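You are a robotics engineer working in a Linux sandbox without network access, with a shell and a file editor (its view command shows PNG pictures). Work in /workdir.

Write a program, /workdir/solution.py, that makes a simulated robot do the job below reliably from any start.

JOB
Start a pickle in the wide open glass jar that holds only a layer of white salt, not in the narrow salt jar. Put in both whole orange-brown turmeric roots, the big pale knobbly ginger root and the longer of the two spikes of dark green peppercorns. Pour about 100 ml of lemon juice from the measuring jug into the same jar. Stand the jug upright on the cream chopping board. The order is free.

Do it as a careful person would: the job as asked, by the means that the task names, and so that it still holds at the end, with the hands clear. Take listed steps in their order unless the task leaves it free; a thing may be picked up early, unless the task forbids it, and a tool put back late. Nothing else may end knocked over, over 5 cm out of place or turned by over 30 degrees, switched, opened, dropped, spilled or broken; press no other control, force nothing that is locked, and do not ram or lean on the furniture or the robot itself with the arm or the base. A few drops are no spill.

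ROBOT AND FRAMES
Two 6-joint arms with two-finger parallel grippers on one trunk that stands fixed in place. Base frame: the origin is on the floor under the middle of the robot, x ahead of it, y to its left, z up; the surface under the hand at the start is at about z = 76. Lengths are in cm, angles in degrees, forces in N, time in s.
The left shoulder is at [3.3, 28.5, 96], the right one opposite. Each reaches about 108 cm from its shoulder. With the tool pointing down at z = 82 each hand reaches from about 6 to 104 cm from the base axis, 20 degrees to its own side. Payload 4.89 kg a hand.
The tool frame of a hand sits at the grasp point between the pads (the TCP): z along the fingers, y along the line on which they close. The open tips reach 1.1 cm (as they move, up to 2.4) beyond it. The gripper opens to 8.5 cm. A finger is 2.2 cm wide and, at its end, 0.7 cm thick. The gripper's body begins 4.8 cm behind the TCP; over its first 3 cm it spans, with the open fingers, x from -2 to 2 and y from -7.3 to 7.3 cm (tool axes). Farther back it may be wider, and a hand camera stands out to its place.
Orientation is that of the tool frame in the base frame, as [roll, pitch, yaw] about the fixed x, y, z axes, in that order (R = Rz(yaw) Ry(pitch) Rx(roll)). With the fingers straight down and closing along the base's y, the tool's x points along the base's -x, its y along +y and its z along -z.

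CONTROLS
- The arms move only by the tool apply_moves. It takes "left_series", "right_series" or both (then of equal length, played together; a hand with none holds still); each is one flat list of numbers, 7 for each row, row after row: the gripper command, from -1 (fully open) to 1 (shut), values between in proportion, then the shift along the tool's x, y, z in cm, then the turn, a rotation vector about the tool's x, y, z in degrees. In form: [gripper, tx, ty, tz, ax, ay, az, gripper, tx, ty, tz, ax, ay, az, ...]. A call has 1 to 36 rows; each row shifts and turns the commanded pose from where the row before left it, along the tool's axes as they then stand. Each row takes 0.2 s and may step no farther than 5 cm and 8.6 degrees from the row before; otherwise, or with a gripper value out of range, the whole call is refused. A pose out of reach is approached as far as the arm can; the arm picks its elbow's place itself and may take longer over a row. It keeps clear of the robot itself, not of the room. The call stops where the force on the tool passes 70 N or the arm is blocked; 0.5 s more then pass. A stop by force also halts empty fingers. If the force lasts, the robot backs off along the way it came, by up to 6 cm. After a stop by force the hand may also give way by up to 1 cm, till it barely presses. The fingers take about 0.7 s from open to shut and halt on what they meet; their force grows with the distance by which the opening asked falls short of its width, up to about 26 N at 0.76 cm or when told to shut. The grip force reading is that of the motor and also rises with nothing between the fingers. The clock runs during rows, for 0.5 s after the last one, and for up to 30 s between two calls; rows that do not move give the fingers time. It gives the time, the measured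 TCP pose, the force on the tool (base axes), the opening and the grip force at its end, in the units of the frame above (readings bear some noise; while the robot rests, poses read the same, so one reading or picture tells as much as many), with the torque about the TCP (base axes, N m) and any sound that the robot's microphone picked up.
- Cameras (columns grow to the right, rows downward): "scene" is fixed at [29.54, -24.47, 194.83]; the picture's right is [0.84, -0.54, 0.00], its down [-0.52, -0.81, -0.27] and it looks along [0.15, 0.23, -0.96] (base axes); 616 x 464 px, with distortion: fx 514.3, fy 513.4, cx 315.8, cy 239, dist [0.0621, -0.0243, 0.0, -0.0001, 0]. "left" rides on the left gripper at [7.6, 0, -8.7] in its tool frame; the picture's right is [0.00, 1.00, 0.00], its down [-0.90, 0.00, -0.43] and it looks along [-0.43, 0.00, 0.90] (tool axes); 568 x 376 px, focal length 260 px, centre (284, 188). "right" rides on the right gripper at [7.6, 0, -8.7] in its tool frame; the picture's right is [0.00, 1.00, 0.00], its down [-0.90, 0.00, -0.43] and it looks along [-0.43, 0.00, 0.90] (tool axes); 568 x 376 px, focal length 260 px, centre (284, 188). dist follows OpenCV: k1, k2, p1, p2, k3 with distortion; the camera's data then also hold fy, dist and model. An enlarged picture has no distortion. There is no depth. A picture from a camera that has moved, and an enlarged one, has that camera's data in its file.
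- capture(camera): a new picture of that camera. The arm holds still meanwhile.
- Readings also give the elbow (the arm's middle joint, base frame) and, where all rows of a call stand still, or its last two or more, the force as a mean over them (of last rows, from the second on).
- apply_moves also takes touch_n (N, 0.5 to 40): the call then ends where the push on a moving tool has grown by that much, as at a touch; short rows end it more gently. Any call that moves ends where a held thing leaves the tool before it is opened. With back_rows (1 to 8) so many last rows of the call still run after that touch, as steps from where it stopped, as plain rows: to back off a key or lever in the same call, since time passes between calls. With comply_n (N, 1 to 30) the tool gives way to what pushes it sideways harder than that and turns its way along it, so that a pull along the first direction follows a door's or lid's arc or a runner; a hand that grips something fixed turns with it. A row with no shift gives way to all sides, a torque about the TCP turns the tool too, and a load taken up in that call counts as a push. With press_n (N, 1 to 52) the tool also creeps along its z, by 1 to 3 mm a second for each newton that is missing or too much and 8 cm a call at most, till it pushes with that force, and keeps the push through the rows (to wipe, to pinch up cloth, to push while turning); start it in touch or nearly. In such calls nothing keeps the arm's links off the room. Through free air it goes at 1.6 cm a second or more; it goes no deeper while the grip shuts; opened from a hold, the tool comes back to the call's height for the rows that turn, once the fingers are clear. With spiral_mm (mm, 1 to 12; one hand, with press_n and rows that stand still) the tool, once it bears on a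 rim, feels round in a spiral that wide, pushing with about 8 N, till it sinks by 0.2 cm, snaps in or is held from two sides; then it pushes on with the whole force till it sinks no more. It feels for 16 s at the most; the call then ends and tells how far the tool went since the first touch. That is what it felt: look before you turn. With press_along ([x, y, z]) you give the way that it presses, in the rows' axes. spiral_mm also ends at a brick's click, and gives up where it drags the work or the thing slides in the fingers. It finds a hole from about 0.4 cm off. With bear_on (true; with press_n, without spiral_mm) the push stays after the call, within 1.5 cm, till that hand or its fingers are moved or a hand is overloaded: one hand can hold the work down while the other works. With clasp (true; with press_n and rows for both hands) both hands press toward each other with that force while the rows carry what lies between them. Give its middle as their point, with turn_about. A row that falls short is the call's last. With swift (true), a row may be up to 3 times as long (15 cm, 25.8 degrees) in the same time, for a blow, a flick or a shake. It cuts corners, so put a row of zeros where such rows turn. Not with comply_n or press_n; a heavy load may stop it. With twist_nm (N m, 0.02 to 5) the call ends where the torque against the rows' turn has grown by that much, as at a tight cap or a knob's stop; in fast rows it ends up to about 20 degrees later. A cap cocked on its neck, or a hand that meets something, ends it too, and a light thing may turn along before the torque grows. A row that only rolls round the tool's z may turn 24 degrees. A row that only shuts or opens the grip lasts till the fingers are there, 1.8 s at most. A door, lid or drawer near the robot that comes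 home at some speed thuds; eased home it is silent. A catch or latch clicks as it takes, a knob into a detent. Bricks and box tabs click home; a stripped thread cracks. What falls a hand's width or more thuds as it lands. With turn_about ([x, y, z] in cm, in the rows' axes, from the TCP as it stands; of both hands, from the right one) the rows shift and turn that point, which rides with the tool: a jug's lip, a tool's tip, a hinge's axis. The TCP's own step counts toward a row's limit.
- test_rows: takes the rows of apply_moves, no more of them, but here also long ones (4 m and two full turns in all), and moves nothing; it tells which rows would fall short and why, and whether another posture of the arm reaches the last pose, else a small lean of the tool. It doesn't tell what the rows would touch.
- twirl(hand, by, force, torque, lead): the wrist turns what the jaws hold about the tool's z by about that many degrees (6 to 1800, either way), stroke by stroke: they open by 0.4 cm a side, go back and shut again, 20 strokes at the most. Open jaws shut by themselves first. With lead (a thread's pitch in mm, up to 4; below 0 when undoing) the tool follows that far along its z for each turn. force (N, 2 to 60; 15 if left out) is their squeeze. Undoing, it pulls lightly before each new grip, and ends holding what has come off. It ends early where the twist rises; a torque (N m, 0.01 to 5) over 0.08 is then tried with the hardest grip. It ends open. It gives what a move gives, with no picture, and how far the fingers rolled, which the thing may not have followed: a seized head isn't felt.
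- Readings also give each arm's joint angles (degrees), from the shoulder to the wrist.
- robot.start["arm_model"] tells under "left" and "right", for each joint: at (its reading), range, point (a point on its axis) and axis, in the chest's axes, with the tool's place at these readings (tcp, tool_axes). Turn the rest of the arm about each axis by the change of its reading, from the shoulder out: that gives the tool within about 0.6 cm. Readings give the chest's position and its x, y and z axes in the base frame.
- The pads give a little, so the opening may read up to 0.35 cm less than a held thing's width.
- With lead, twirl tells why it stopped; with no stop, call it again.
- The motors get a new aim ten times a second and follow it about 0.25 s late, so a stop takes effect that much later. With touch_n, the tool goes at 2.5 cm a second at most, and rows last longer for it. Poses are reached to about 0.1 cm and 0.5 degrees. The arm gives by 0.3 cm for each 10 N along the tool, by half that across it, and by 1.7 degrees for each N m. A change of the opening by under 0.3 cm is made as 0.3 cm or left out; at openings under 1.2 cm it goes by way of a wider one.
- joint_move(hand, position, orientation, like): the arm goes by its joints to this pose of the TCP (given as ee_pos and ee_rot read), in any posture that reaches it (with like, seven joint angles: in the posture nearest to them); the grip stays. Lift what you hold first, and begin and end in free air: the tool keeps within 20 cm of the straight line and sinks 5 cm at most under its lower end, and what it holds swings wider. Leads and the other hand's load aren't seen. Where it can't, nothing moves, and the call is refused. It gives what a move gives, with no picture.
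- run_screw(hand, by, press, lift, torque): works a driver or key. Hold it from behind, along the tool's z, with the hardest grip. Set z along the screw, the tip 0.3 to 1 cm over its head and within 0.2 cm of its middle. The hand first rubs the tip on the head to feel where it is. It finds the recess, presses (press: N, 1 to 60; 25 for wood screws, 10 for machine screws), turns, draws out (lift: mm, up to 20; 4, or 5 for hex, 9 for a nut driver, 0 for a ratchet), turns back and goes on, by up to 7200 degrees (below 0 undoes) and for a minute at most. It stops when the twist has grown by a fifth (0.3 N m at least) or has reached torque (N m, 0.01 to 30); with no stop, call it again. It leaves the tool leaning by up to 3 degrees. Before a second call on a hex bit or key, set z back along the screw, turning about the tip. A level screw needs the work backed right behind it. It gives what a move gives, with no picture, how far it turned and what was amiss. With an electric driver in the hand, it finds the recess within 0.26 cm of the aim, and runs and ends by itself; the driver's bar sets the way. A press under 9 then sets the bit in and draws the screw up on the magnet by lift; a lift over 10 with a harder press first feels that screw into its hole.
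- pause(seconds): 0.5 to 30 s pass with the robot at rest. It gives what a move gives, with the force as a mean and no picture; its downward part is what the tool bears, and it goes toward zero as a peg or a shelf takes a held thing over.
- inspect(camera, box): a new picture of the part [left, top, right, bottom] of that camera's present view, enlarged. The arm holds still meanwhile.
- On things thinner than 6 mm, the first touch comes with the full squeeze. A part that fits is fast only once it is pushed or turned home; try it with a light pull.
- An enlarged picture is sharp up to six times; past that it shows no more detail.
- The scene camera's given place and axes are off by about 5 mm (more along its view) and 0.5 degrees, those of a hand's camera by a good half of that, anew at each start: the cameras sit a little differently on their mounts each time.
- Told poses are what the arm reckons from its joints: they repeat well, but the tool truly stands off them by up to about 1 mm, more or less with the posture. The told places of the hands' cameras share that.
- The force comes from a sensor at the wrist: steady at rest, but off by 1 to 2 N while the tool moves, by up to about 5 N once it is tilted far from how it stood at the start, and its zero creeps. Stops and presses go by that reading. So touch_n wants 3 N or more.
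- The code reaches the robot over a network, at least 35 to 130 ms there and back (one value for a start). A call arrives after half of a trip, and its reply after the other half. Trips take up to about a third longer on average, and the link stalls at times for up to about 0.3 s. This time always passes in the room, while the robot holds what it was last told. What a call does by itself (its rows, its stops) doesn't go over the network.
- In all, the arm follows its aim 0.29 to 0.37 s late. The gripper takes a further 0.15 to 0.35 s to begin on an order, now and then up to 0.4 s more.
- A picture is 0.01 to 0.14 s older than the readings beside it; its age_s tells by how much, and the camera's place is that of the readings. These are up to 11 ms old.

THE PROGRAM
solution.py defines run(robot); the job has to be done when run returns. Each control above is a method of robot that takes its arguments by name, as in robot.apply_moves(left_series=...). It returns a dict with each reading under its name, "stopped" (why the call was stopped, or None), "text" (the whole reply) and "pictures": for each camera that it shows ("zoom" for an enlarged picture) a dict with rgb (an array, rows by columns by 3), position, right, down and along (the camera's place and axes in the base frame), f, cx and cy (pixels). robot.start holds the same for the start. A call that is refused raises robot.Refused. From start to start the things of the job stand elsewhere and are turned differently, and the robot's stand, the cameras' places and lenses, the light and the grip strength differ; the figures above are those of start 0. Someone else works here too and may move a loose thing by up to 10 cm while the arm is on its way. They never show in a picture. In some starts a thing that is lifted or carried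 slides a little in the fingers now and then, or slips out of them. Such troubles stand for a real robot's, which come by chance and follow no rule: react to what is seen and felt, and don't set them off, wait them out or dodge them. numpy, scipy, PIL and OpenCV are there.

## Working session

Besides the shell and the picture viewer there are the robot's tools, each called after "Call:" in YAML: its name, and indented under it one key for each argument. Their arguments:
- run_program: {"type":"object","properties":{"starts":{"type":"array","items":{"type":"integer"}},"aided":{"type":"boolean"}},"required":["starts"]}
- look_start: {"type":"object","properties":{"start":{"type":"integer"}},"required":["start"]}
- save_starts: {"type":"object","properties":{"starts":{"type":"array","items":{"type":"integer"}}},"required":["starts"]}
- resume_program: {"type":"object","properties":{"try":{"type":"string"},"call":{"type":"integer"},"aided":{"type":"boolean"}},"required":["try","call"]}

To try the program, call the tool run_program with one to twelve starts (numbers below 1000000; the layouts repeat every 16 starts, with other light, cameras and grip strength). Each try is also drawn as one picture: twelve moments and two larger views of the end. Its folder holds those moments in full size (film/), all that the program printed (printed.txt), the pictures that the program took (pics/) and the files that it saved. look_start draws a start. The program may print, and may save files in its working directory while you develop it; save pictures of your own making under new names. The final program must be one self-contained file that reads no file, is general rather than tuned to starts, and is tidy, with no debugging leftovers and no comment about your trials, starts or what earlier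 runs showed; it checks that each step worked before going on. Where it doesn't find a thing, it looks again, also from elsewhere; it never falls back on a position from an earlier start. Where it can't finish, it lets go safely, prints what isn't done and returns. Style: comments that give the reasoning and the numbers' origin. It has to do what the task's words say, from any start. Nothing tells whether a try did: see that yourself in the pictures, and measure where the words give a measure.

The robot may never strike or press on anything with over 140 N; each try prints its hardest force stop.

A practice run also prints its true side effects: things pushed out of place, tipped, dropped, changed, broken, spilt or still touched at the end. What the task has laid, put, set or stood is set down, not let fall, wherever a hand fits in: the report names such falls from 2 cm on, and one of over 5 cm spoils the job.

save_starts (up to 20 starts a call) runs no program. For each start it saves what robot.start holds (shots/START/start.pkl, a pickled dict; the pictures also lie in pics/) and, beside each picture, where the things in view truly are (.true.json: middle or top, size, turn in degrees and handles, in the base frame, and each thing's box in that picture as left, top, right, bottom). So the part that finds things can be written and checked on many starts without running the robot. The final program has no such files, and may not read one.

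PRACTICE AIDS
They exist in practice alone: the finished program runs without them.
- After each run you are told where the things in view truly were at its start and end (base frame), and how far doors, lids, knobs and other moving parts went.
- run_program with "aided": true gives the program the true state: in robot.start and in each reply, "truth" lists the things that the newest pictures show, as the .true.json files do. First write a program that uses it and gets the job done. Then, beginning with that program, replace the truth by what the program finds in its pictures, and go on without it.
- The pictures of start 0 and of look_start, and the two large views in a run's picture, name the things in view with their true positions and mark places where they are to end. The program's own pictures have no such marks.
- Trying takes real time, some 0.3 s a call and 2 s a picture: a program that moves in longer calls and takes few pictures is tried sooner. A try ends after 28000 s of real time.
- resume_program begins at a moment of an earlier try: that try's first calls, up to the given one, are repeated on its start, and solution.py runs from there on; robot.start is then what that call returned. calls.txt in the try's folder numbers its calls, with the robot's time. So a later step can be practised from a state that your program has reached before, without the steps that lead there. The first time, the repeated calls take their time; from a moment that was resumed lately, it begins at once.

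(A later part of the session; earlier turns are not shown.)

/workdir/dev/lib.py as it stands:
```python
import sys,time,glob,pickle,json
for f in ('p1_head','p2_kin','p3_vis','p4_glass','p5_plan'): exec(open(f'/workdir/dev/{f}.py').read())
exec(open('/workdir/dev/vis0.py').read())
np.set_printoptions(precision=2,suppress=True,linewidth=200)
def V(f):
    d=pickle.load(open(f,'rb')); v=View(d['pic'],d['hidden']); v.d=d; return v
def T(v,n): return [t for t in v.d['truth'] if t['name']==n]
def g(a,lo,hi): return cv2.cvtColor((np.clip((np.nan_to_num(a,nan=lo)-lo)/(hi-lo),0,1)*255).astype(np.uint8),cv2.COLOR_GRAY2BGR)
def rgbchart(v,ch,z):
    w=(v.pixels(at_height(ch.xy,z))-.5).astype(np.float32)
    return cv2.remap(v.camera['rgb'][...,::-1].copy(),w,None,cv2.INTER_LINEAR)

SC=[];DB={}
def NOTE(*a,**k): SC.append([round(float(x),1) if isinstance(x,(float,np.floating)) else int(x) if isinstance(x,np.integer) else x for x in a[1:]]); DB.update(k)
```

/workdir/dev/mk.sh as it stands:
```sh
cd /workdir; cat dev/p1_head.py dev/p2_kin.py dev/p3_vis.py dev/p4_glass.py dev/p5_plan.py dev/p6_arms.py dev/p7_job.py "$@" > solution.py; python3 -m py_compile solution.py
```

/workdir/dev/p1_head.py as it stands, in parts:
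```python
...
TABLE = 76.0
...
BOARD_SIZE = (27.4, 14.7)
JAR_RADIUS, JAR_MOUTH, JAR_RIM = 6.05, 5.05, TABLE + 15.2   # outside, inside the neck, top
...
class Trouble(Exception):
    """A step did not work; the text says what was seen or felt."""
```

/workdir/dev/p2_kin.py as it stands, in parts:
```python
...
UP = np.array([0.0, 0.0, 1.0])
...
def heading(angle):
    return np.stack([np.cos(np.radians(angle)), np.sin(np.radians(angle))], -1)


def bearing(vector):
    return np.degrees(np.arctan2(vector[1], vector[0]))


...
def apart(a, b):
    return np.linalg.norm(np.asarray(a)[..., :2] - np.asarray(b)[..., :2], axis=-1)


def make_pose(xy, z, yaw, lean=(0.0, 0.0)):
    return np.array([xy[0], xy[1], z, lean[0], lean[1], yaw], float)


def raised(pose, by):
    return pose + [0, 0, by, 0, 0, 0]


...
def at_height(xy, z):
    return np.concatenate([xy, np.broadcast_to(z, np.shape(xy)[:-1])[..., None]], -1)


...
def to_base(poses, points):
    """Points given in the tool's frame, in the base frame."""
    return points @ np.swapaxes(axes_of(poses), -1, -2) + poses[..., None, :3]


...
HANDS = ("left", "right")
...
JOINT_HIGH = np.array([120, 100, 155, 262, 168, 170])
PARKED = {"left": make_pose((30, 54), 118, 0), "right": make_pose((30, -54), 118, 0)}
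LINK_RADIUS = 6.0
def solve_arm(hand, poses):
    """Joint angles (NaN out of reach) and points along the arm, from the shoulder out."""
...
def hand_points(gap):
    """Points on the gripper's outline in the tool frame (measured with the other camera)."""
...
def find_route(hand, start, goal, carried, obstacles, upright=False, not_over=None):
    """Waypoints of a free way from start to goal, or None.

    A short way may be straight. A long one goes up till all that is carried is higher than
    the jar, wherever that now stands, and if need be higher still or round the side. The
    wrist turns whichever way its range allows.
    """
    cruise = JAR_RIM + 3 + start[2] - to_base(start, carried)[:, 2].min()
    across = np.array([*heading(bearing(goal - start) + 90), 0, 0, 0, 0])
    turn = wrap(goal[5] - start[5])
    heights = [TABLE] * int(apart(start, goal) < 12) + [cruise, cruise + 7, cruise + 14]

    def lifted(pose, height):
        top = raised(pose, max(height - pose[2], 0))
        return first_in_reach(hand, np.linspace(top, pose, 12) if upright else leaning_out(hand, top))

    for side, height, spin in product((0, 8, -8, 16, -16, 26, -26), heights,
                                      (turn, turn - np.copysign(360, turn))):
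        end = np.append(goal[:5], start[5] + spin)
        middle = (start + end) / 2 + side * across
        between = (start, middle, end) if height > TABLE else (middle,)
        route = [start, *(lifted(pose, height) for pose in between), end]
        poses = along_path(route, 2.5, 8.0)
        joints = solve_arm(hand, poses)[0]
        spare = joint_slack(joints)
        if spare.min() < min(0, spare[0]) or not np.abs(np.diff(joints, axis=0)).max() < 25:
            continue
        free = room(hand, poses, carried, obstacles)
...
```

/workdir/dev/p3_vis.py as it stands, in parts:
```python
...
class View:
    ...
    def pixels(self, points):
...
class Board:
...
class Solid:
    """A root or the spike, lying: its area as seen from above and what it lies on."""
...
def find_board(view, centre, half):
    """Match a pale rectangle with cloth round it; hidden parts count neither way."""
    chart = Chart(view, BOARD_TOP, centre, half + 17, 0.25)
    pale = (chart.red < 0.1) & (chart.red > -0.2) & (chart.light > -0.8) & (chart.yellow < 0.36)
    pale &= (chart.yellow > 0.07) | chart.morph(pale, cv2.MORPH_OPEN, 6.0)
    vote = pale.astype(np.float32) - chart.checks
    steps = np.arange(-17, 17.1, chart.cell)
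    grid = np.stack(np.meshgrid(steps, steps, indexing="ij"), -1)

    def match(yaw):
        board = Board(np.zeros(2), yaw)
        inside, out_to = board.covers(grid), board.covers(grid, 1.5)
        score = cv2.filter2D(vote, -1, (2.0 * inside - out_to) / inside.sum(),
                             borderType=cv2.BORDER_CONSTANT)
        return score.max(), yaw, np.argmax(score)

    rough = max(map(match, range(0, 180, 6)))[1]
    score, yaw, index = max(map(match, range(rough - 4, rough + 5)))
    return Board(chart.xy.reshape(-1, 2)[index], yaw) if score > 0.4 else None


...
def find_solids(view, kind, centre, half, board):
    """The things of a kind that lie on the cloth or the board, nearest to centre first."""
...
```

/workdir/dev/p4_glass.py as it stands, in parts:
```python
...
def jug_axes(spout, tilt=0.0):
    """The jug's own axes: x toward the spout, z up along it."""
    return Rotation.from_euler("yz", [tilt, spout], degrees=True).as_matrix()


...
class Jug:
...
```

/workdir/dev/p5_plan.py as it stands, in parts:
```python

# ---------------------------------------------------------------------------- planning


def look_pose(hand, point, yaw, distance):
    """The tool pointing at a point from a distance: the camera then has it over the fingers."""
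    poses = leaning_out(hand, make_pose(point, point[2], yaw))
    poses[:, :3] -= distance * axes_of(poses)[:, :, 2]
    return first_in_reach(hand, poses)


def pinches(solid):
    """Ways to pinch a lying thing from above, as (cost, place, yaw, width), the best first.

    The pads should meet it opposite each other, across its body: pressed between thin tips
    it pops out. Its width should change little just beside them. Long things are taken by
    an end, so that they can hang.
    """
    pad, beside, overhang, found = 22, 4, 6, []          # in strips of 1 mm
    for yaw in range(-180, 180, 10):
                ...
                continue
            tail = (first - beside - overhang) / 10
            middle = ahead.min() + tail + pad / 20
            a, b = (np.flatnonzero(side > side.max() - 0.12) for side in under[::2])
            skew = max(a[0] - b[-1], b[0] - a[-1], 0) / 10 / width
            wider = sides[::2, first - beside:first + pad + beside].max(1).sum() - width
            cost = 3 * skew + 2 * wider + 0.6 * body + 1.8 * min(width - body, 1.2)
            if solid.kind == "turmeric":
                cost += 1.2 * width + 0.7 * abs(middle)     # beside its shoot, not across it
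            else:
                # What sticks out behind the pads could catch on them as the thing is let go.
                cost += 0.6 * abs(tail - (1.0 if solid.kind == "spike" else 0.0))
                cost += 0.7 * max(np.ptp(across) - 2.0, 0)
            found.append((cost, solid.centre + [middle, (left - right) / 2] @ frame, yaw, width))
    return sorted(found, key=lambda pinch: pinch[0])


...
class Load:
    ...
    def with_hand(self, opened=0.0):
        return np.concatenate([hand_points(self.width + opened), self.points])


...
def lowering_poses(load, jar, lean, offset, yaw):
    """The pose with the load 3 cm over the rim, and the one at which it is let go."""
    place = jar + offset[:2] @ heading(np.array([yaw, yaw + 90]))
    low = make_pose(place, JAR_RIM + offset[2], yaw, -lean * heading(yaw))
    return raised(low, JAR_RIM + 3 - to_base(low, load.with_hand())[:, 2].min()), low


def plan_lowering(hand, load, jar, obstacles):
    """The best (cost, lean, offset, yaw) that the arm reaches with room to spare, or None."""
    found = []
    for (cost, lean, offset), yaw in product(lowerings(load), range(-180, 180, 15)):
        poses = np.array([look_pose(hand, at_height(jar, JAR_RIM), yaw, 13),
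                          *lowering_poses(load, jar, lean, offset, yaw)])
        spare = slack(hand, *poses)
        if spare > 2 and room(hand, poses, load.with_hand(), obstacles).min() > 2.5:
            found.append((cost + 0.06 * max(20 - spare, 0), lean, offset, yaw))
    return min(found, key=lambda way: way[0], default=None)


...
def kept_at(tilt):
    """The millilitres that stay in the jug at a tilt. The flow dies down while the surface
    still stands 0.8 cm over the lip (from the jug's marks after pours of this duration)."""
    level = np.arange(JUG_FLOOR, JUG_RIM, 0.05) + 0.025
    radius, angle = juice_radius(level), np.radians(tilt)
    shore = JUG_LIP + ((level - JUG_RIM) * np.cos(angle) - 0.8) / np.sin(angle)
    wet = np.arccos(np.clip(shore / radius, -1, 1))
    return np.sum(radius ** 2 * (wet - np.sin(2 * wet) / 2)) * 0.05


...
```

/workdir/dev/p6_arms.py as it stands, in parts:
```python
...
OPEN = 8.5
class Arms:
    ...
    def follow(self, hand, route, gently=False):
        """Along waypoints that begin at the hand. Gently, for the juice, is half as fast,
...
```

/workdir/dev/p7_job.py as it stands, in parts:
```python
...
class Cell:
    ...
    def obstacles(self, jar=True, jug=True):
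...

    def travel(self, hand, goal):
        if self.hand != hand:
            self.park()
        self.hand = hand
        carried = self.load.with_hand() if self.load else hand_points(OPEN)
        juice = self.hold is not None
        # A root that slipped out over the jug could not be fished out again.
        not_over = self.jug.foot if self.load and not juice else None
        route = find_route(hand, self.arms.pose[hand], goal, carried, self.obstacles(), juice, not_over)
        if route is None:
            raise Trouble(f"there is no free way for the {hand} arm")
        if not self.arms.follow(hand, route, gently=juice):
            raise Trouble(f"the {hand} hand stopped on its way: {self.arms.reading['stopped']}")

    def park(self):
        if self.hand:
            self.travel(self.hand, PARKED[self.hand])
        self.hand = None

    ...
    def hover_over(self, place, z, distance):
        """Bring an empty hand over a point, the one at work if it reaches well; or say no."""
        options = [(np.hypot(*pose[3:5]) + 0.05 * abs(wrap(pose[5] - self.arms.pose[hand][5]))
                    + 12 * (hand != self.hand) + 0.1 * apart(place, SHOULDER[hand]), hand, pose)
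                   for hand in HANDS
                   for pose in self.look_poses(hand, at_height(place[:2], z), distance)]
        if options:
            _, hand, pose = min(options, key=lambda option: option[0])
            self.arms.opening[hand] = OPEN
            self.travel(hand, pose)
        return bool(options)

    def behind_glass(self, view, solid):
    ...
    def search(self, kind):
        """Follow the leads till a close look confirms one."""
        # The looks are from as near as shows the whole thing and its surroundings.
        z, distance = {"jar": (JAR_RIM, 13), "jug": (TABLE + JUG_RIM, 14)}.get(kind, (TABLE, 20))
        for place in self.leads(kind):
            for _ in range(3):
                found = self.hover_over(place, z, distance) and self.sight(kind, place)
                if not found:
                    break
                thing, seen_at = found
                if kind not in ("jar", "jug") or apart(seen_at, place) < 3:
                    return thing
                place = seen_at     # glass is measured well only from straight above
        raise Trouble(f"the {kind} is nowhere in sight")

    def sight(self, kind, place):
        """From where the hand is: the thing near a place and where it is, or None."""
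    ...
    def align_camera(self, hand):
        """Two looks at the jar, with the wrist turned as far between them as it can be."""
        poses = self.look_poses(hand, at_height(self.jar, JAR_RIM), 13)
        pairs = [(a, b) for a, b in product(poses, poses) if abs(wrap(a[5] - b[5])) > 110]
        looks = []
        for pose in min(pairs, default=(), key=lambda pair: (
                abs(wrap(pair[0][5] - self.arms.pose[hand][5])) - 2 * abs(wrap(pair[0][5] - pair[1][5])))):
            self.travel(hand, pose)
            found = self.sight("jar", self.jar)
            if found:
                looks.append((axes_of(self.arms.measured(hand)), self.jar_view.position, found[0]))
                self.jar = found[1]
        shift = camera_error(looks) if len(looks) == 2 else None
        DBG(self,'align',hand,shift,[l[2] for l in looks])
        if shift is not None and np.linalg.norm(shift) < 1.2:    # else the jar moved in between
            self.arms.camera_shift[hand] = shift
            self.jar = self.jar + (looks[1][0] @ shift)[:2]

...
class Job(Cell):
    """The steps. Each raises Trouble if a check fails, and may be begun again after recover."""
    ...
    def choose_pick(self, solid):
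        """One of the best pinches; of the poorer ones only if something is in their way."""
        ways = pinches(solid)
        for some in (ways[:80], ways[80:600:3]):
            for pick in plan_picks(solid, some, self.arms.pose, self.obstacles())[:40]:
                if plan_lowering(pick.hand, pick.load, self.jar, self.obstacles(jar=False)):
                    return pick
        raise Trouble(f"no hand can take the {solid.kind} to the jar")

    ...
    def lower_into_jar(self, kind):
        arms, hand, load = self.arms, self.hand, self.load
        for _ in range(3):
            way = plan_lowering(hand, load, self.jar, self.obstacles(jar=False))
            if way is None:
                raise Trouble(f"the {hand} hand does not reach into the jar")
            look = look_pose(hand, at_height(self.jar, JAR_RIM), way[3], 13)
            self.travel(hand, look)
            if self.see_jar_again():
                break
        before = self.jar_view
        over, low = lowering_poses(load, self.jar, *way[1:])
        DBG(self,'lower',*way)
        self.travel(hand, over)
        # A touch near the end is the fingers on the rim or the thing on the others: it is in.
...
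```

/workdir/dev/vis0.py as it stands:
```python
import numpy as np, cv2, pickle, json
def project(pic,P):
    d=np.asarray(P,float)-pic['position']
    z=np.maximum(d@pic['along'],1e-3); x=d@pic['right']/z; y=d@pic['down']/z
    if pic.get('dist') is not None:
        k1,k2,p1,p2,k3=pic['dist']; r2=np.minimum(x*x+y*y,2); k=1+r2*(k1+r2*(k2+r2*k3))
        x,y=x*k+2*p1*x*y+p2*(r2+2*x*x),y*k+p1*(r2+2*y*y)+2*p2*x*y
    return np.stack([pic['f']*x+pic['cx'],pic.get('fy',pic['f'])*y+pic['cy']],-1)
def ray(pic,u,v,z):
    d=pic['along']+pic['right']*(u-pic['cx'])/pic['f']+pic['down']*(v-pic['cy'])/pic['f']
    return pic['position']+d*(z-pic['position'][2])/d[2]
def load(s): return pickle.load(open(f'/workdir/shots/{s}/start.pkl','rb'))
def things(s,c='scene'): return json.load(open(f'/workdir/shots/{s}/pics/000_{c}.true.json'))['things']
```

View /tmp/a.png

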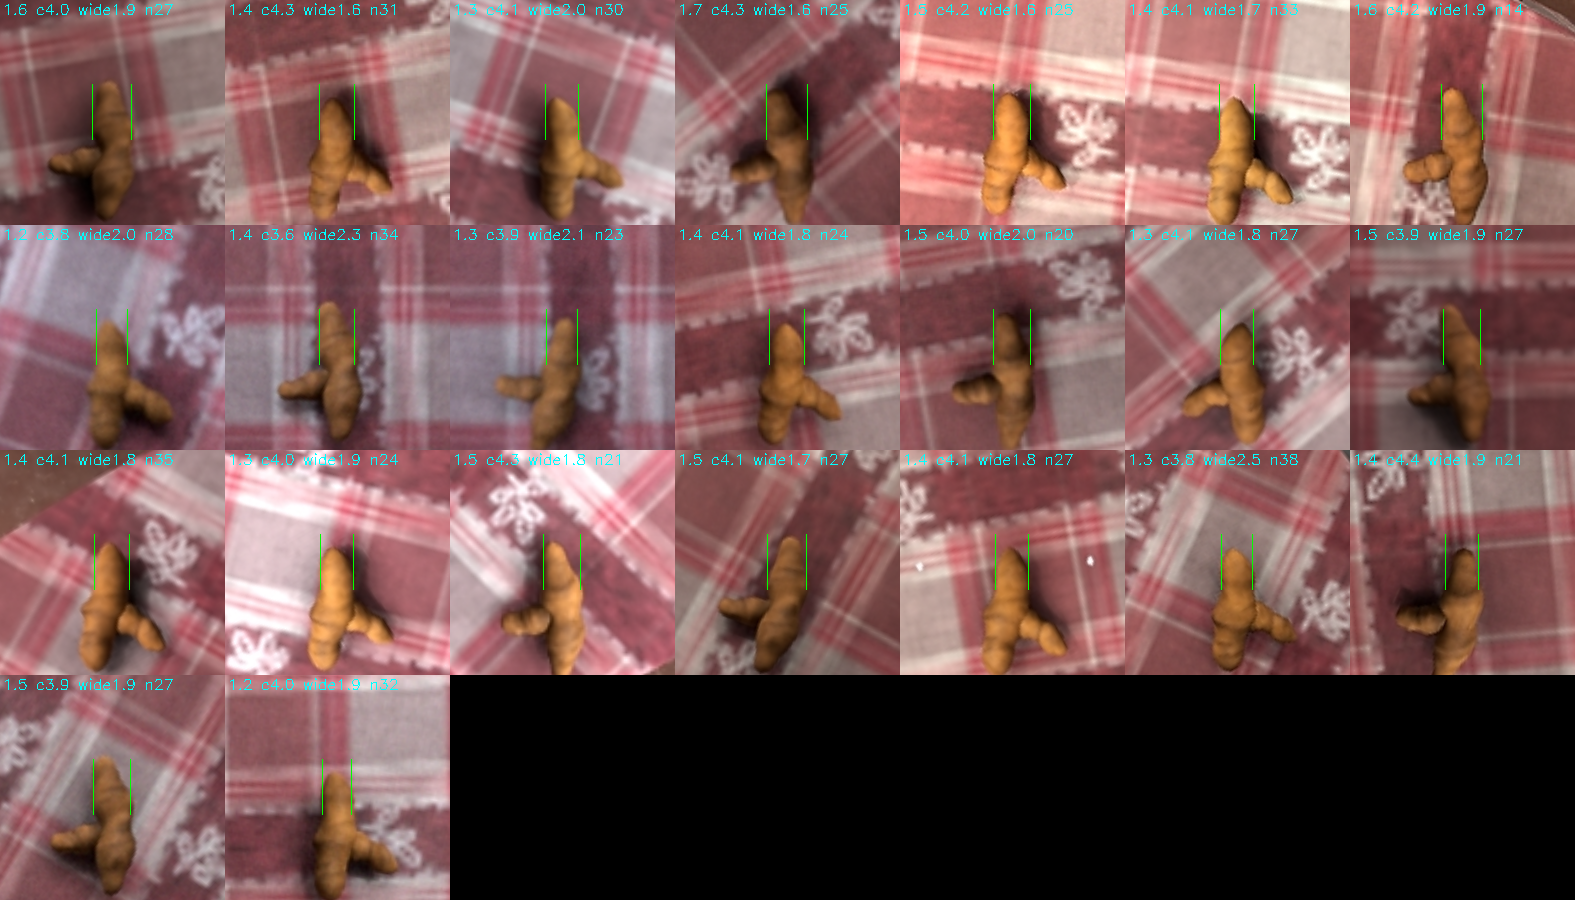

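```bash
cd /workdir && sed -i 's/1.2 \* width + 0.7 \* abs(middle)/1.3 * (width + abs(middle))/' dev/p5_plan.py && cat > dev/t2.py <<'E'
exec(open('/workdir/dev/lib.py').read())
def parts(hand,poses,carried):
    links = np.nan_to_num(solve_arm(hand, poses)[1]); moving = to_base(poses, carried)
    points = np.concatenate([moving, links[:, 7:]], 1)
    other = HANDS[hand == "left"]
    idle = np.concatenate([solve_arm(other, PARKED[other][None])[1][0], to_base(PARKED[other], np.outer([0, -8, -16], UP))])
    return np.stack([links[:, 7:, 2].min(1) - LINK_RADIUS - TABLE - 3,np.linalg.norm(points[:, ::3, None] - idle, axis=-1).min((1, 2)) - 2.5 * LINK_RADIUS,np.linalg.norm(moving[:, ::2, None] - links[:, None, :10], axis=-1).min((1, 2))-6,moving[..., 0].min(1) - 12.0],1)
for p,g_ in ((np.array([26.42,-4.39,87.68,23.49,8.55,-160]),PARKED['left']),(np.array([26.28,-10.26,87.4,0,0,-50.]),PARKED['left'])):
    print(solve_arm('left',np.array([p,g_]))[0],parts('left',np.array([p,g_]),hand_points(8.5)))
    for dz in (0,5,10,15,20): q=raised(p,dz)[None]; print(dz,solve_arm('left',q)[0],parts('left',q,hand_points(8.5)))
    print(find_route('left',p,g_,hand_points(8.5),[]))
E
python3 dev/t2.py; python3 - <<'E'
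import pickle,glob,numpy as np
np.set_printoptions(precision=1,suppress=True)
for r in ('014_start12','014_start6'):
  for f in sorted(glob.glob(f'/workdir/runs/{r}/v*.pkl'))[5:22]:
    d=pickle.load(open(f,'rb')); print(f[-30:],d['time'],d['camera'],d['pose'])
E
```

```text
[[ 62.55  15.96 119.31 138.73 114.77 -98.21]
 [-56.52 -34.84 108.06  73.22  90.   -56.52]] [[24.01  3.17  6.76  3.95]
 [51.54 45.34  8.25  8.  ]]
0 [[ 62.55  15.96 119.31 138.73 114.77 -98.21]] [[24.01  3.17  6.76  3.95]]
5 [[ 62.55  10.94 116.3  130.69 114.77 -98.21]] [[29.01  1.84  6.76  3.95]]
10 [[ 62.55   6.88 112.42 122.76 114.77 -98.21]] [[34.01  0.27  6.76  3.95]]
15 [[ 62.55   3.8  107.75 115.   114.77 -98.21]] [[39.01  0.06  6.76  3.95]]
20 [[ 62.55   1.67 102.32 107.44 114.77 -98.21]] [[44.01 -0.73  6.76  3.95]]
None
[[ 54.96  19.07 109.74 128.81  90.     4.96]
 [-56.52 -34.84 108.06  73.22  90.   -56.52]] [[26.6   3.24  8.91  6.55]
 [51.54 45.34  8.25  8.  ]]
0 [[ 54.96  19.07 109.74 128.81  90.     4.96]] [[26.6   3.24  8.91  6.55]]
5 [[ 54.96  14.99 106.46 121.45  90.     4.96]] [[31.6   1.33  8.91  6.55]]
10 [[ 54.96  11.74 102.36 114.11  90.     4.96]] [[36.6   0.82  8.91  6.55]]
15 [[ 54.96   9.35  97.46 106.81  90.     4.96]] [[41.6  -0.61  8.91  6.55]]
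20 [[54.96  7.81 91.74 99.55 90.    4.96]] [[46.6  -0.91  8.91  6.55]]
None
4_start12/v006_sight-sight.pkl 37.2 right [  60.    21.6  104.1   -0.1   -0.2 -180. ]
4_start12/v007_sight-sight.pkl 40.0 right [  45.    16.9  101.4   -0.1   -0.2 -180. ]
4_start12/v008_sight-sight.pkl 43.6 right [  26.6  -11.4   95.9   -0.1   -0.2 -180. ]
tart12/v009_survey-attempt.pkl 52.7 scene None
4_start12/v010_sight-sight.pkl 57.8 left [ 60.   21.7 104.4  -0.   -0.2  -0. ]
4_start12/v011_sight-sight.pkl 61.5 left [ 45.1  18.3 101.7   0.   -0.2   0. ]
4_start12/v012_sight-sight.pkl 66.0 left [  26.6  -11.4   96.2    0.1   -0.1 -100.2]
4_start12/v013_sight-sight.pkl 70.3 left [ 26.3 -10.3  87.7   0.1  -0.  -50.2]
tart12/v014_survey-attempt.pkl 96.2 scene None
4_start12/v015_sight-sight.pkl 101.4 left [ 59.9  21.8 104.3  -0.2  -0.    0.1]
4_start12/v016_sight-sight.pkl 105.0 left [ 45.   18.4 101.5  -0.1  -0.    0.1]
4_start12/v017_sight-sight.pkl 109.6 left [ 26.7 -11.5  96.2   0.    0.2 -99.7]
4_start12/v018_sight-sight.pkl 120.0 right [ 26.3 -10.4  87.3   0.   -0.4 129.8]
4_start12/v019_sight-sight.pkl 136.3 right [ 60.2  21.5 104.   -0.1  -0.4 179.7]
4_start12/v020_sight-sight.pkl 148.0 right [ 60.2  21.5 104.   -0.1  -0.4 179.7]
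4_start12/v021_sight-sight.pkl 151.5 right [ 81.7  -6.2  95.8  -0.1  -0.4 179.8]
4_start12/v022_sight-sight.pkl 155.0 right [ 83.3  -6.5  88.1   0.1  -0.4 149.9]
14_start6/v006_sight-sight.pkl 35.9 right [  64.5   21.5  104.1    3.5    3.5 -179.8]
14_start6/v007_sight-sight.pkl 39.5 right [  33.9    5.   101.4    0.1    0.1 -179.8]
14_start6/v008_sight-sight.pkl 42.4 right [  31.3  -11.9   95.9    0.1    0.1 -179.9]
14_start6/v009_sight-sight.pkl 47.6 right [ 32.3 -13.7  87.5   0.1   0.1  90.4]
start6/v010_survey-attempt.pkl 67.5 scene None
14_start6/v011_sight-sight.pkl 72.8 left [ 65.2  22.5 104.4   0.   -0.2   0.2]
14_start6/v012_sight-sight.pkl 77.5 left [ 34.2   4.3 101.8   0.   -0.1   0.2]
14_start6/v013_sight-sight.pkl 83.1 left [  35.7  -26.2   96.3   -0.    -0.1 -139.7]
14_start6/v014_sight-sight.pkl 93.5 right [  36.7  -24.7   87.5    0.    -0.  -100. ]
14_start6/v015_sight-sight.pkl 110.3 right [ 64.4  21.7 104.1   3.4   3.6 -90.2]
14_start6/v016_sight-sight.pkl 123.6 right [ 64.4  21.6 104.2   3.4   3.6 -89.9]
14_start6/v017_sight-sight.pkl 127.8 right [ 26.1  -3.5  96.    0.1  -0.  -99.9]
14_start6/v018_sight-sight.pkl 138.2 left [  26.6   -4.5   88.1    0.1   -0.3 -159.8]
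```

```bash
cd /workdir && cat > dev/t.py <<'E'
exec(open('/workdir/dev/lib.py').read())
ims=[]
for r in sorted(glob.glob('runs/014_*')):
    for f in sorted(glob.glob(r+'/v*.pkl')):
        d=pickle.load(open(f,'rb'))
        if d['loaded'] and d['pic']['f']<262 and d['pose'][0]>70:
            v=V(f); b=[t for t in T(v,'chopping board') if 'top' in t][0]; yaw=b['yaw']-90; c=np.array(b['top'][:2])+1.5*heading(yaw)
            B=find_board(v,c,12); print(f,c,yaw,B)
            im=np.ascontiguousarray(v.camera['rgb'][...,::-1]); im[np.isnan(v.tints[...,0])]//=2
            for bb,col in ((Board(c,yaw),(0,255,0)),(B,(255,0,0))):
                P=bb.centre+(np.array([[1,1],[1,-1],[-1,-1],[-1,1]])*BOARD_SIZE/2)@heading(np.array([bb.yaw,bb.yaw+90]))
                cv2.polylines(im,[v.pixels(at_height(P,76.8)).astype(np.int32)],True,col,1)
            ims.append(im)
while len(ims)%3: ims.append(ims[0]*0)
cv2.imwrite('/tmp/a.png',np.vstack([np.hstack(ims[i:i+3]) for i in range(0,len(ims),3)]))
E
python3 dev/t.py
```

```text
runs/014_start10/v027_sight-sight.pkl [ 86.4  -22.75] -2.0 Board(centre=array([ 86.15, -23.  ]), yaw=-1)
runs/014_start11/v027_sight-sight.pkl [81.3  -7.85] -2.0 Board(centre=array([72.55, -7.35]), yaw=-3)
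runs/014_start12/v032_sight-sight.pkl [81.3  -7.85] -2.0 Board(centre=array([81.05, -7.85]), yaw=177)
runs/014_start5/v032_sight-sight.pkl [86.3  -7.85] -2.0 Board(centre=array([86.05, -7.85]), yaw=176)
runs/014_start7/v034_sight-sight.pkl [ 81.3  -12.85] -2.0 Board(centre=array([ 81.05, -12.85]), yaw=177)
runs/014_start8/v028_sight-sight.pkl [94.9  13.12] 43.0 Board(centre=array([93.65, 11.87]), yaw=43)
runs/014_start9/v027_sight-sight.pkl [86.3  -7.85] -2.0 Board(centre=array([85.8 , -7.85]), yaw=177)
```

View /tmp/a.png

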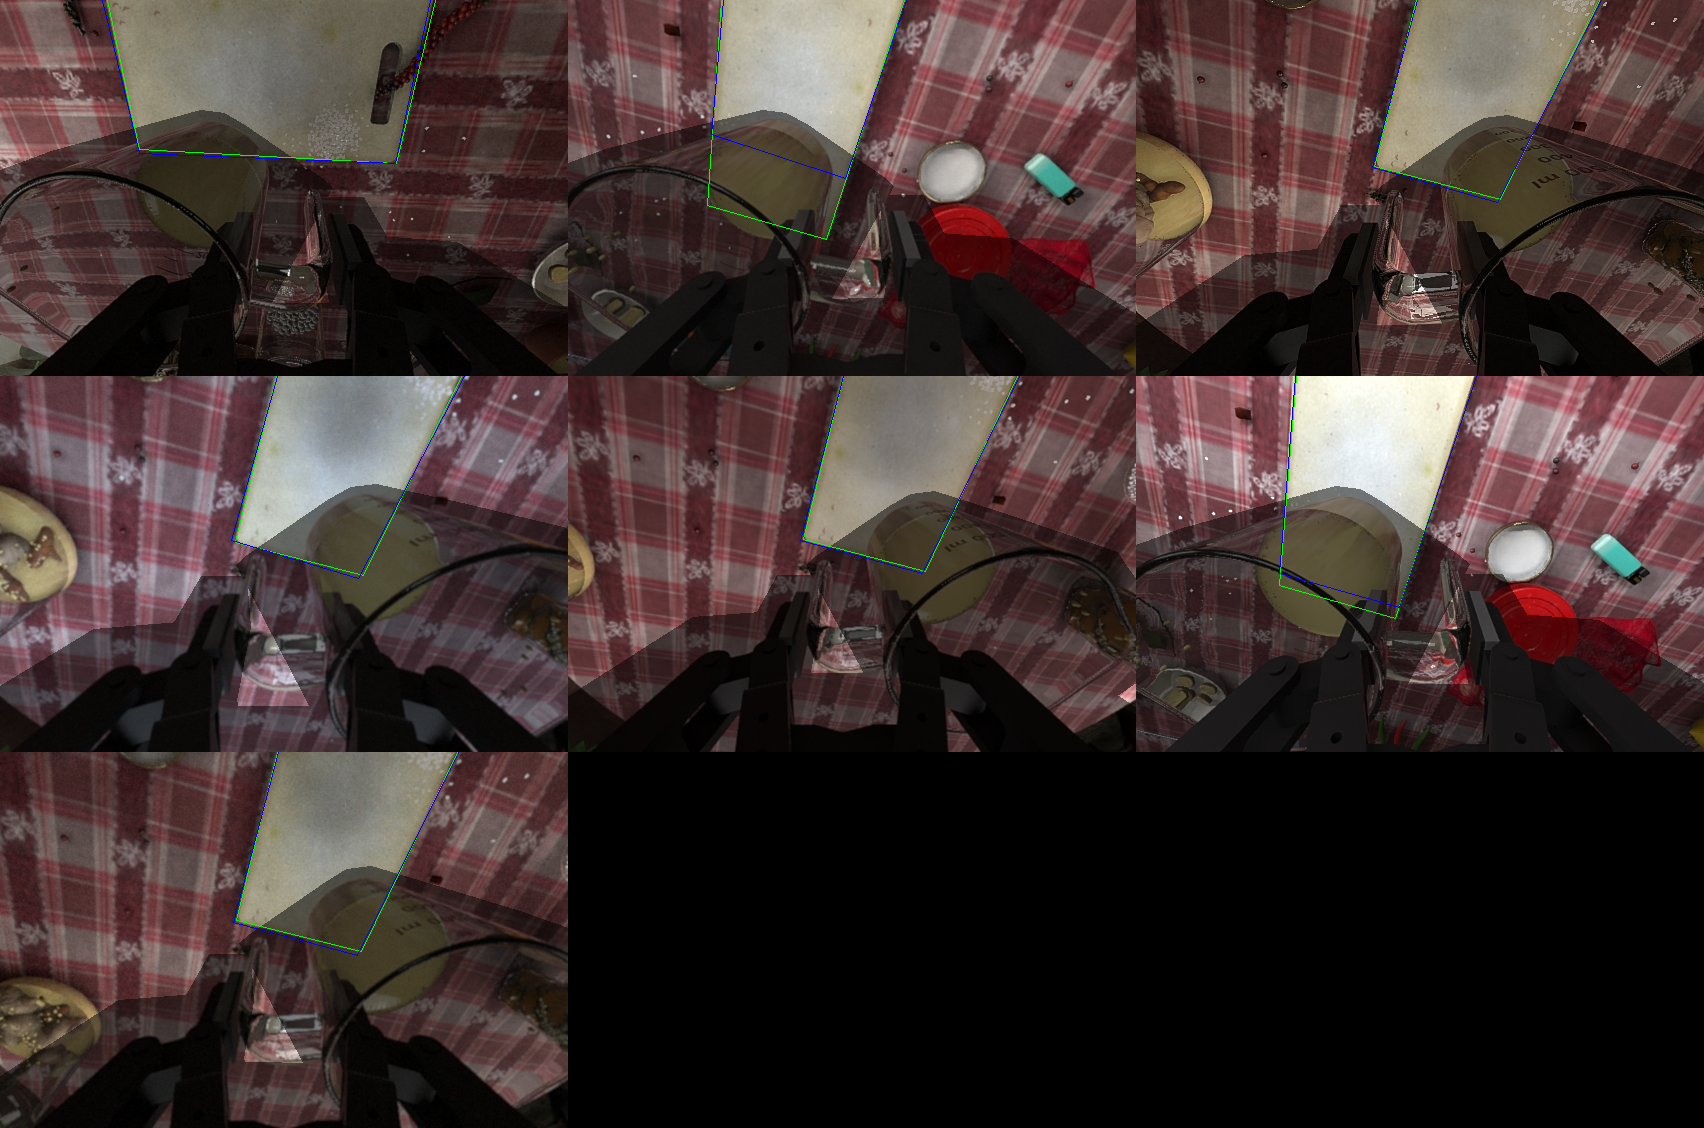

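View /workdir/runs/014_start11/film.png

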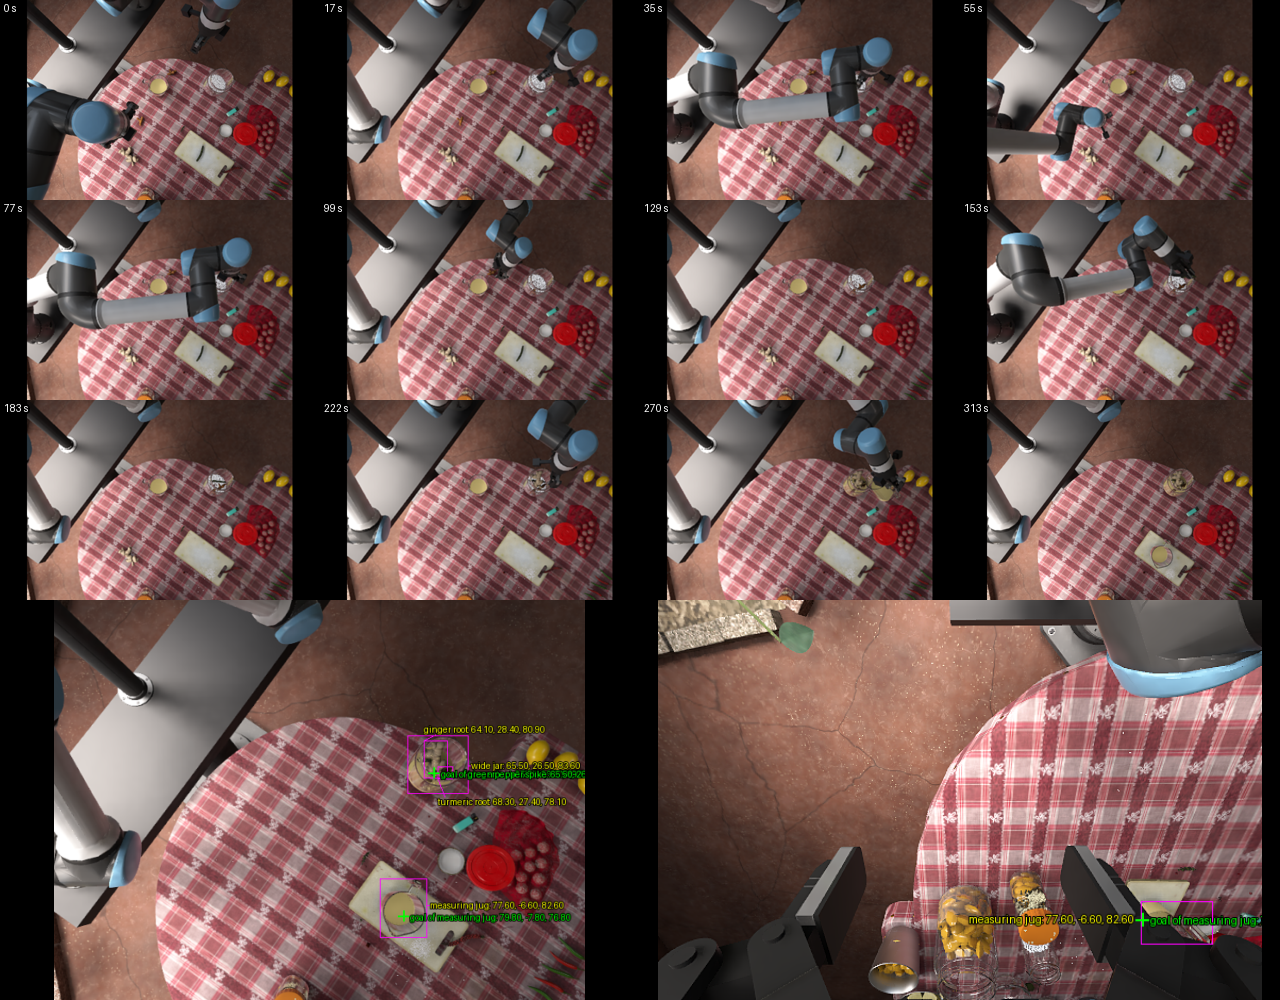

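```bash
cd /workdir && python3 - <<'E'
def sub(f,a,b,n=1):
    s=open(f).read(); assert s.count(a)==n,(f,a,s.count(a)); open(f,'w').write(s.replace(a,b))
P2='dev/p2_kin.py';P3='dev/p3_vis.py';P4='dev/p4_glass.py';P5='dev/p5_plan.py'; P7='dev/p7_job.py'
sub(P3,'''    """Match a pale rectangle with cloth round it; hidden parts count neither way."""''',
'''    """Match a pale rectangle with cloth round it. Hidden parts count neither way, and what
    they leave open is settled in favour of the place given."""''')
sub(P3,'''        return score.max(), yaw, np.argmax(score)
''','''        score -= 0.02 * apart(chart.xy, centre) / half
        return score.max(), yaw, np.argmax(score)
''')
sub(P2,'PARKED = {"left": make_pose((30, 54), 118, 0), "right": make_pose((30, -54), 118, 0)}','PARKED = {"left": make_pose((36, 62), 118, 0), "right": make_pose((36, -62), 118, 0)}')
sub(P2,"- 2.5 * LINK_RADIUS","- 2 * LINK_RADIUS")
sub(P2,'''    across = np.array([*heading(bearing(goal - start) + 90), 0, 0, 0, 0])
''','''    detours = [distance * heading(bearing(goal - start) + angle)
               for distance in (8, 16, 26) for angle in (90, -90, 45, -45, 135, -135)]
''')
sub(P2,'''    for side, height, spin in product((0, 8, -8, 16, -16, 26, -26), heights,
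                                      (turn, turn - np.copysign(360, turn))):''','''    for detour, height, spin in product([(0, 0), *detours], heights,
                                        (turn, turn - np.copysign(360, turn))):''')
sub(P2,"middle = (start + end) / 2 + side * across","middle = (start + end) / 2 + [*detour, 0, 0, 0, 0]")
# routes are checked before a pose is chosen
sub(P7,'''    def travel(self, hand, goal):
        if self.hand != hand:
            self.park()
        self.hand = hand
        carried = self.load.with_hand() if self.load else hand_points(OPEN)
        juice = self.hold is not None
        # A root that slipped out over the jug could not be fished out again.
        not_over = self.jug.foot if self.load and not juice else None
        route = find_route(hand, self.arms.pose[hand], goal, carried, self.obstacles(), juice, not_over)
        if route is None:
            raise Trouble(f"there is no free way for the {hand} arm")
        if not self.arms.follow(hand, route, gently=juice):
''','''    def route(self, hand, start, goal, load=None):
        juice = self.hold is not None
        # A root that slipped out over the jug could not be fished out again.
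        return find_route(hand, start, goal, load.with_hand() if load else hand_points(OPEN),
                          self.obstacles(), juice, self.jug.foot if load and not juice else None)

    def can_visit(self, hand, pose):
        """Whether an empty hand gets to a pose, and from there back to where it is parked."""
        return self.route(hand, self.arms.pose[hand], pose) and self.route(hand, pose, PARKED[hand])

    def travel(self, hand, goal):
        if self.hand != hand:
            self.park()
        self.hand = hand
        route = self.route(hand, self.arms.pose[hand], goal, self.load)
        if route is None:
            raise Trouble(f"there is no free way for the {hand} arm")
        if not self.arms.follow(hand, route, gently=self.hold is not None):
''')
sub(P7,'''        if options:
            _, hand, pose = min(options, key=lambda option: option[0])
            self.arms.opening[hand] = OPEN
            self.travel(hand, pose)
        return bool(options)
''','''        for _, hand, pose in sorted(options, key=lambda option: option[0]):
            if self.can_visit(hand, pose):
                self.arms.opening[hand] = OPEN
                self.travel(hand, pose)
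                return True
        return False
''')
sub(P7,'''                if plan_lowering(pick.hand, pick.load, self.jar, self.obstacles(jar=False)):
                    return pick
''','''                way = plan_lowering(pick.hand, pick.load, self.jar, self.obstacles(jar=False))
                if way and self.can_visit(pick.hand, pick.hover) and self.route(
                        pick.hand, pick.hover, jar_look(pick.hand, self.jar, way[3]), pick.load):
                    return pick
''')
sub(P7,"look = look_pose(hand, at_height(self.jar, JAR_RIM), way[3], 13)","look = jar_look(hand, self.jar, way[3])")
sub(P5,"look_pose(hand, at_height(jar, JAR_RIM), yaw, 13),\n                          *lowering_poses","jar_look(hand, jar, yaw), *lowering_poses")
sub(P5,'''def pinches(solid):''','''def jar_look(hand, jar, yaw):
    return look_pose(hand, at_height(jar, JAR_RIM), yaw, JAR_LOOK)


def pinches(solid):''')
sub(P5,'''planning

''','''planning

JAR_LOOK = 13.0     # from the rim: as near as shows the whole jar
''')
sub(P7,"at_height(self.jar, JAR_RIM), 13)","at_height(self.jar, JAR_RIM), JAR_LOOK)")
sub(P7,'{"jar": (JAR_RIM, 13)','{"jar": (JAR_RIM, JAR_LOOK)')
sub(P5,"- 0.8) / np.sin(angle)","- 0.68) / np.sin(angle)")
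sub(P5,"still stands 0.8 cm","still stands 0.68 cm")
E
cat > dev/routetest.py <<'E'
exec(open('/workdir/dev/lib.py').read())
for f in ('p6_arms','p7_job'): exec(open(f'/workdir/dev/{f}.py').read())
def DBG(*a): pass
class R: start=load(0)
rng=np.random.default_rng(int(sys.argv[1]))
shapes={}
for kind,f in (('turmeric','runs/014_start12/v013_sight-sight.pkl'),('spike','runs/014_start12/v022_sight-sight.pkl')):
    v=V('/workdir/'+f); shapes[kind]=find_solids(v,kind,v.d['pose'][:2],14,Board(np.array([81.3,-7.85]),-2))[0]
for f in sorted(glob.glob('/workdir/runs/014_start12/v02[4-6]*')):
    v=V(f); S=find_solids(v,'ginger',v.d['pose'][:2],14,Board(np.array([81.3,-7.85]),-2))
    if S: shapes['ginger']=S[0]
t00=time.time(); n=0
while time.time()-t00<float(sys.argv[2]):
    s=rng.integers(16); n+=1
    Ts=sum([things(k,c) for k in range(s,56,16) for c in ('scene','left','right')],[])
    tr=lambda n:[t for t in Ts if t['name']==n][0]
    J=Job(R); J.jar=np.array(tr('wide jar')['centre'][:2]); t=tr('measuring jug'); b=tr('chopping board')
    J.board=Board(np.array(b['top'][:2]),b['yaw']-90); c=np.array(t['centre'][:2])-1.25*heading(t['yaw']); sp=t['yaw']+180
    J.jug=Jug(at_height(c,TABLE),jug_axes(sp),5); J.arms.pose=dict(PARKED)
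    J.bystanders=[(*tr(n)['centre'][:2],r,z) for n,r,z in (('small pickle jar',5,91),('big pickle jar',7.5,97)) if any(t['name']==n for t in Ts)]
    def fol(hand,route,gently=False): J.arms.pose[hand]=route[-1].copy(); return True
    J.arms.follow=fol
    kind=rng.choice(list(shapes)); S=shapes[kind]
    own=[t for t in things(s,'scene')+Ts if t['name'].startswith({'spike':'green'}.get(kind,kind)) and max(t['size'])>4.5][:2]
    while 1:
        p=np.array(own[rng.integers(len(own))]['centre'][:2])+rng.uniform(0,10)*heading(rng.uniform(0,360)); a=rng.uniform(0,360)
        pts=(S.points-S.centre)@heading(np.array([a,a+90]))+p
        if all(apart(pts,o).min()>o[2]+1 for o in J.obstacles()) and p[0]>22: break
    sol=Solid(kind,pts,S.thick,TABLE); t0=time.time(); stage='hover'
    try:
        assert J.hover_over(p,TABLE,20); stage='pick'
        pk=J.choose_pick(sol); stage='go'; J.travel(pk.hand,pk.hover); J.load=pk.load
        way=plan_lowering(pk.hand,pk.load,J.jar,J.obstacles(jar=False)); stage='look'; look=jar_look(pk.hand,J.jar,way[3]); J.travel(pk.hand,look)
        stage='over'; J.travel(pk.hand,lowering_poses(pk.load,J.jar,*way[1:])[0]); J.load=None; stage='back'; J.travel(pk.hand,look); stage='park'; J.park()
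        if time.time()-t0>4 or (kind=='turmeric' and pk.load.width>2.2): print('ok',s,kind,p,f'{time.time()-t0:.1f}s',pk.hand,pk.grasp,round(pk.load.width,1),[round(apart(pts,o).min()-o[2],1) for o in J.obstacles()])
    except (Trouble,AssertionError) as e: print('FAIL',s,kind,p,stage,e,f'{time.time()-t0:.1f}s',[round(apart(pts,o).min()-o[2],1) for o in J.obstacles()])
print(n,'cases')
E
(python3 dev/routetest.py 0 240 > /tmp/r0.txt &  python3 dev/routetest.py 1 240 > /tmp/r1.txt; wait); cat /tmp/r0.txt /tmp/r1.txt | sed 's/np.float64//g' | cut -c1-200
```

```text
ok 15 ginger [ 77.94 -36.03] 4.7s right [  81.34  -33.16   78.67  -15.32  -12.86 -140.  ] 4.8 [(3.0), (39.8), (44.5), (46.0)]
ok 11 turmeric [45.69 18.26] 1.2s left [ 46.44  18.24  78.68 -23.49  -8.55  20.  ] 3.1 [(54.5), (13.4), (3.9), (11.6)]
ok 11 turmeric [39.32 17.71] 4.5s right [ 39.93  16.87  78.74  16.07 -19.15 130.  ] 1.5 [(56.1), (20.4), (2.3), (8.2)]
ok 9 turmeric [55.25  5.51] 1.2s left [  55.76    6.04   78.47   -0.     -0.   -140.  ] 2.4 [(41.0), (6.6), (7.6), (10.5)]
ok 11 turmeric [44.32 17.38] 1.2s left [ 44.91  17.66  78.68 -19.15 -16.07  40.  ] 3.0 [(54.8), (14.8), (2.5), (9.5)]
FAIL 15 ginger [ 76.79 -38.04] pick no hand can take the ginger to the jar 17.5s [(1.2), (39.9), (43.9), (44.9)]
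ok 2 turmeric [34.41 -8.14] 4.2s right [ 35.17  -8.15  78.67 -15.32  12.86 140.  ] 3.3 [(41.8), (54.4), (15.0), (1.8), (5.3)]
227 cases
ok 8 turmeric [ 61.12 -12.95] 1.2s left [ 60.77 -12.89  78.43   0.     0.    60.  ] 3.3 [(28.4), (5.2), (14.2)]
ok 10 turmeric [ 26.11 -30.53] 0.8s right [ 27.07 -30.51  78.68 -23.49  -8.55  20.  ] 3.2 [(45.1), (41.7), (36.3), (35.4)]
ok 2 ginger [ 57.49 -38.43] 5.4s left [ 55.5  -33.44  78.67   6.84 -18.79 -70.  ] 3.1 [(2.5), (13.2), (34.8), (35.6), (35.4)]
ok 0 turmeric [25.37 -8.8 ] 3.7s right [25.33 -8.99 78.43  0.    0.   20.  ] 3.0 [(48.0), (60.1), (34.7), (8.3), (9.3)]
ok 4 turmeric [59.04 -9.8 ] 21.8s left [ 59.07 -10.66  78.68 -16.07  19.15 -50.  ] 3.3 [(17.9), (4.1), (2.4)]
ok 6 turmeric [35.03 -4.17] 6.5s left [ 35.84  -4.51  78.68 -12.5   21.65 -60.  ] 3.4 [(44.4), (32.1), (1.2), (10.7)]
ok 5 turmeric [45.78  0.07] 1.0s left [45.45  0.09 78.43  0.    0.   70.  ] 3.2 [(21.3), (7.9), (6.3)]
FAIL 0 ginger [ 57.87 -38.62] pick no hand can take the ginger to the jar 18.2s [(2.2), (15.0), (42.7), (29.8), (27.8)]
199 cases
```

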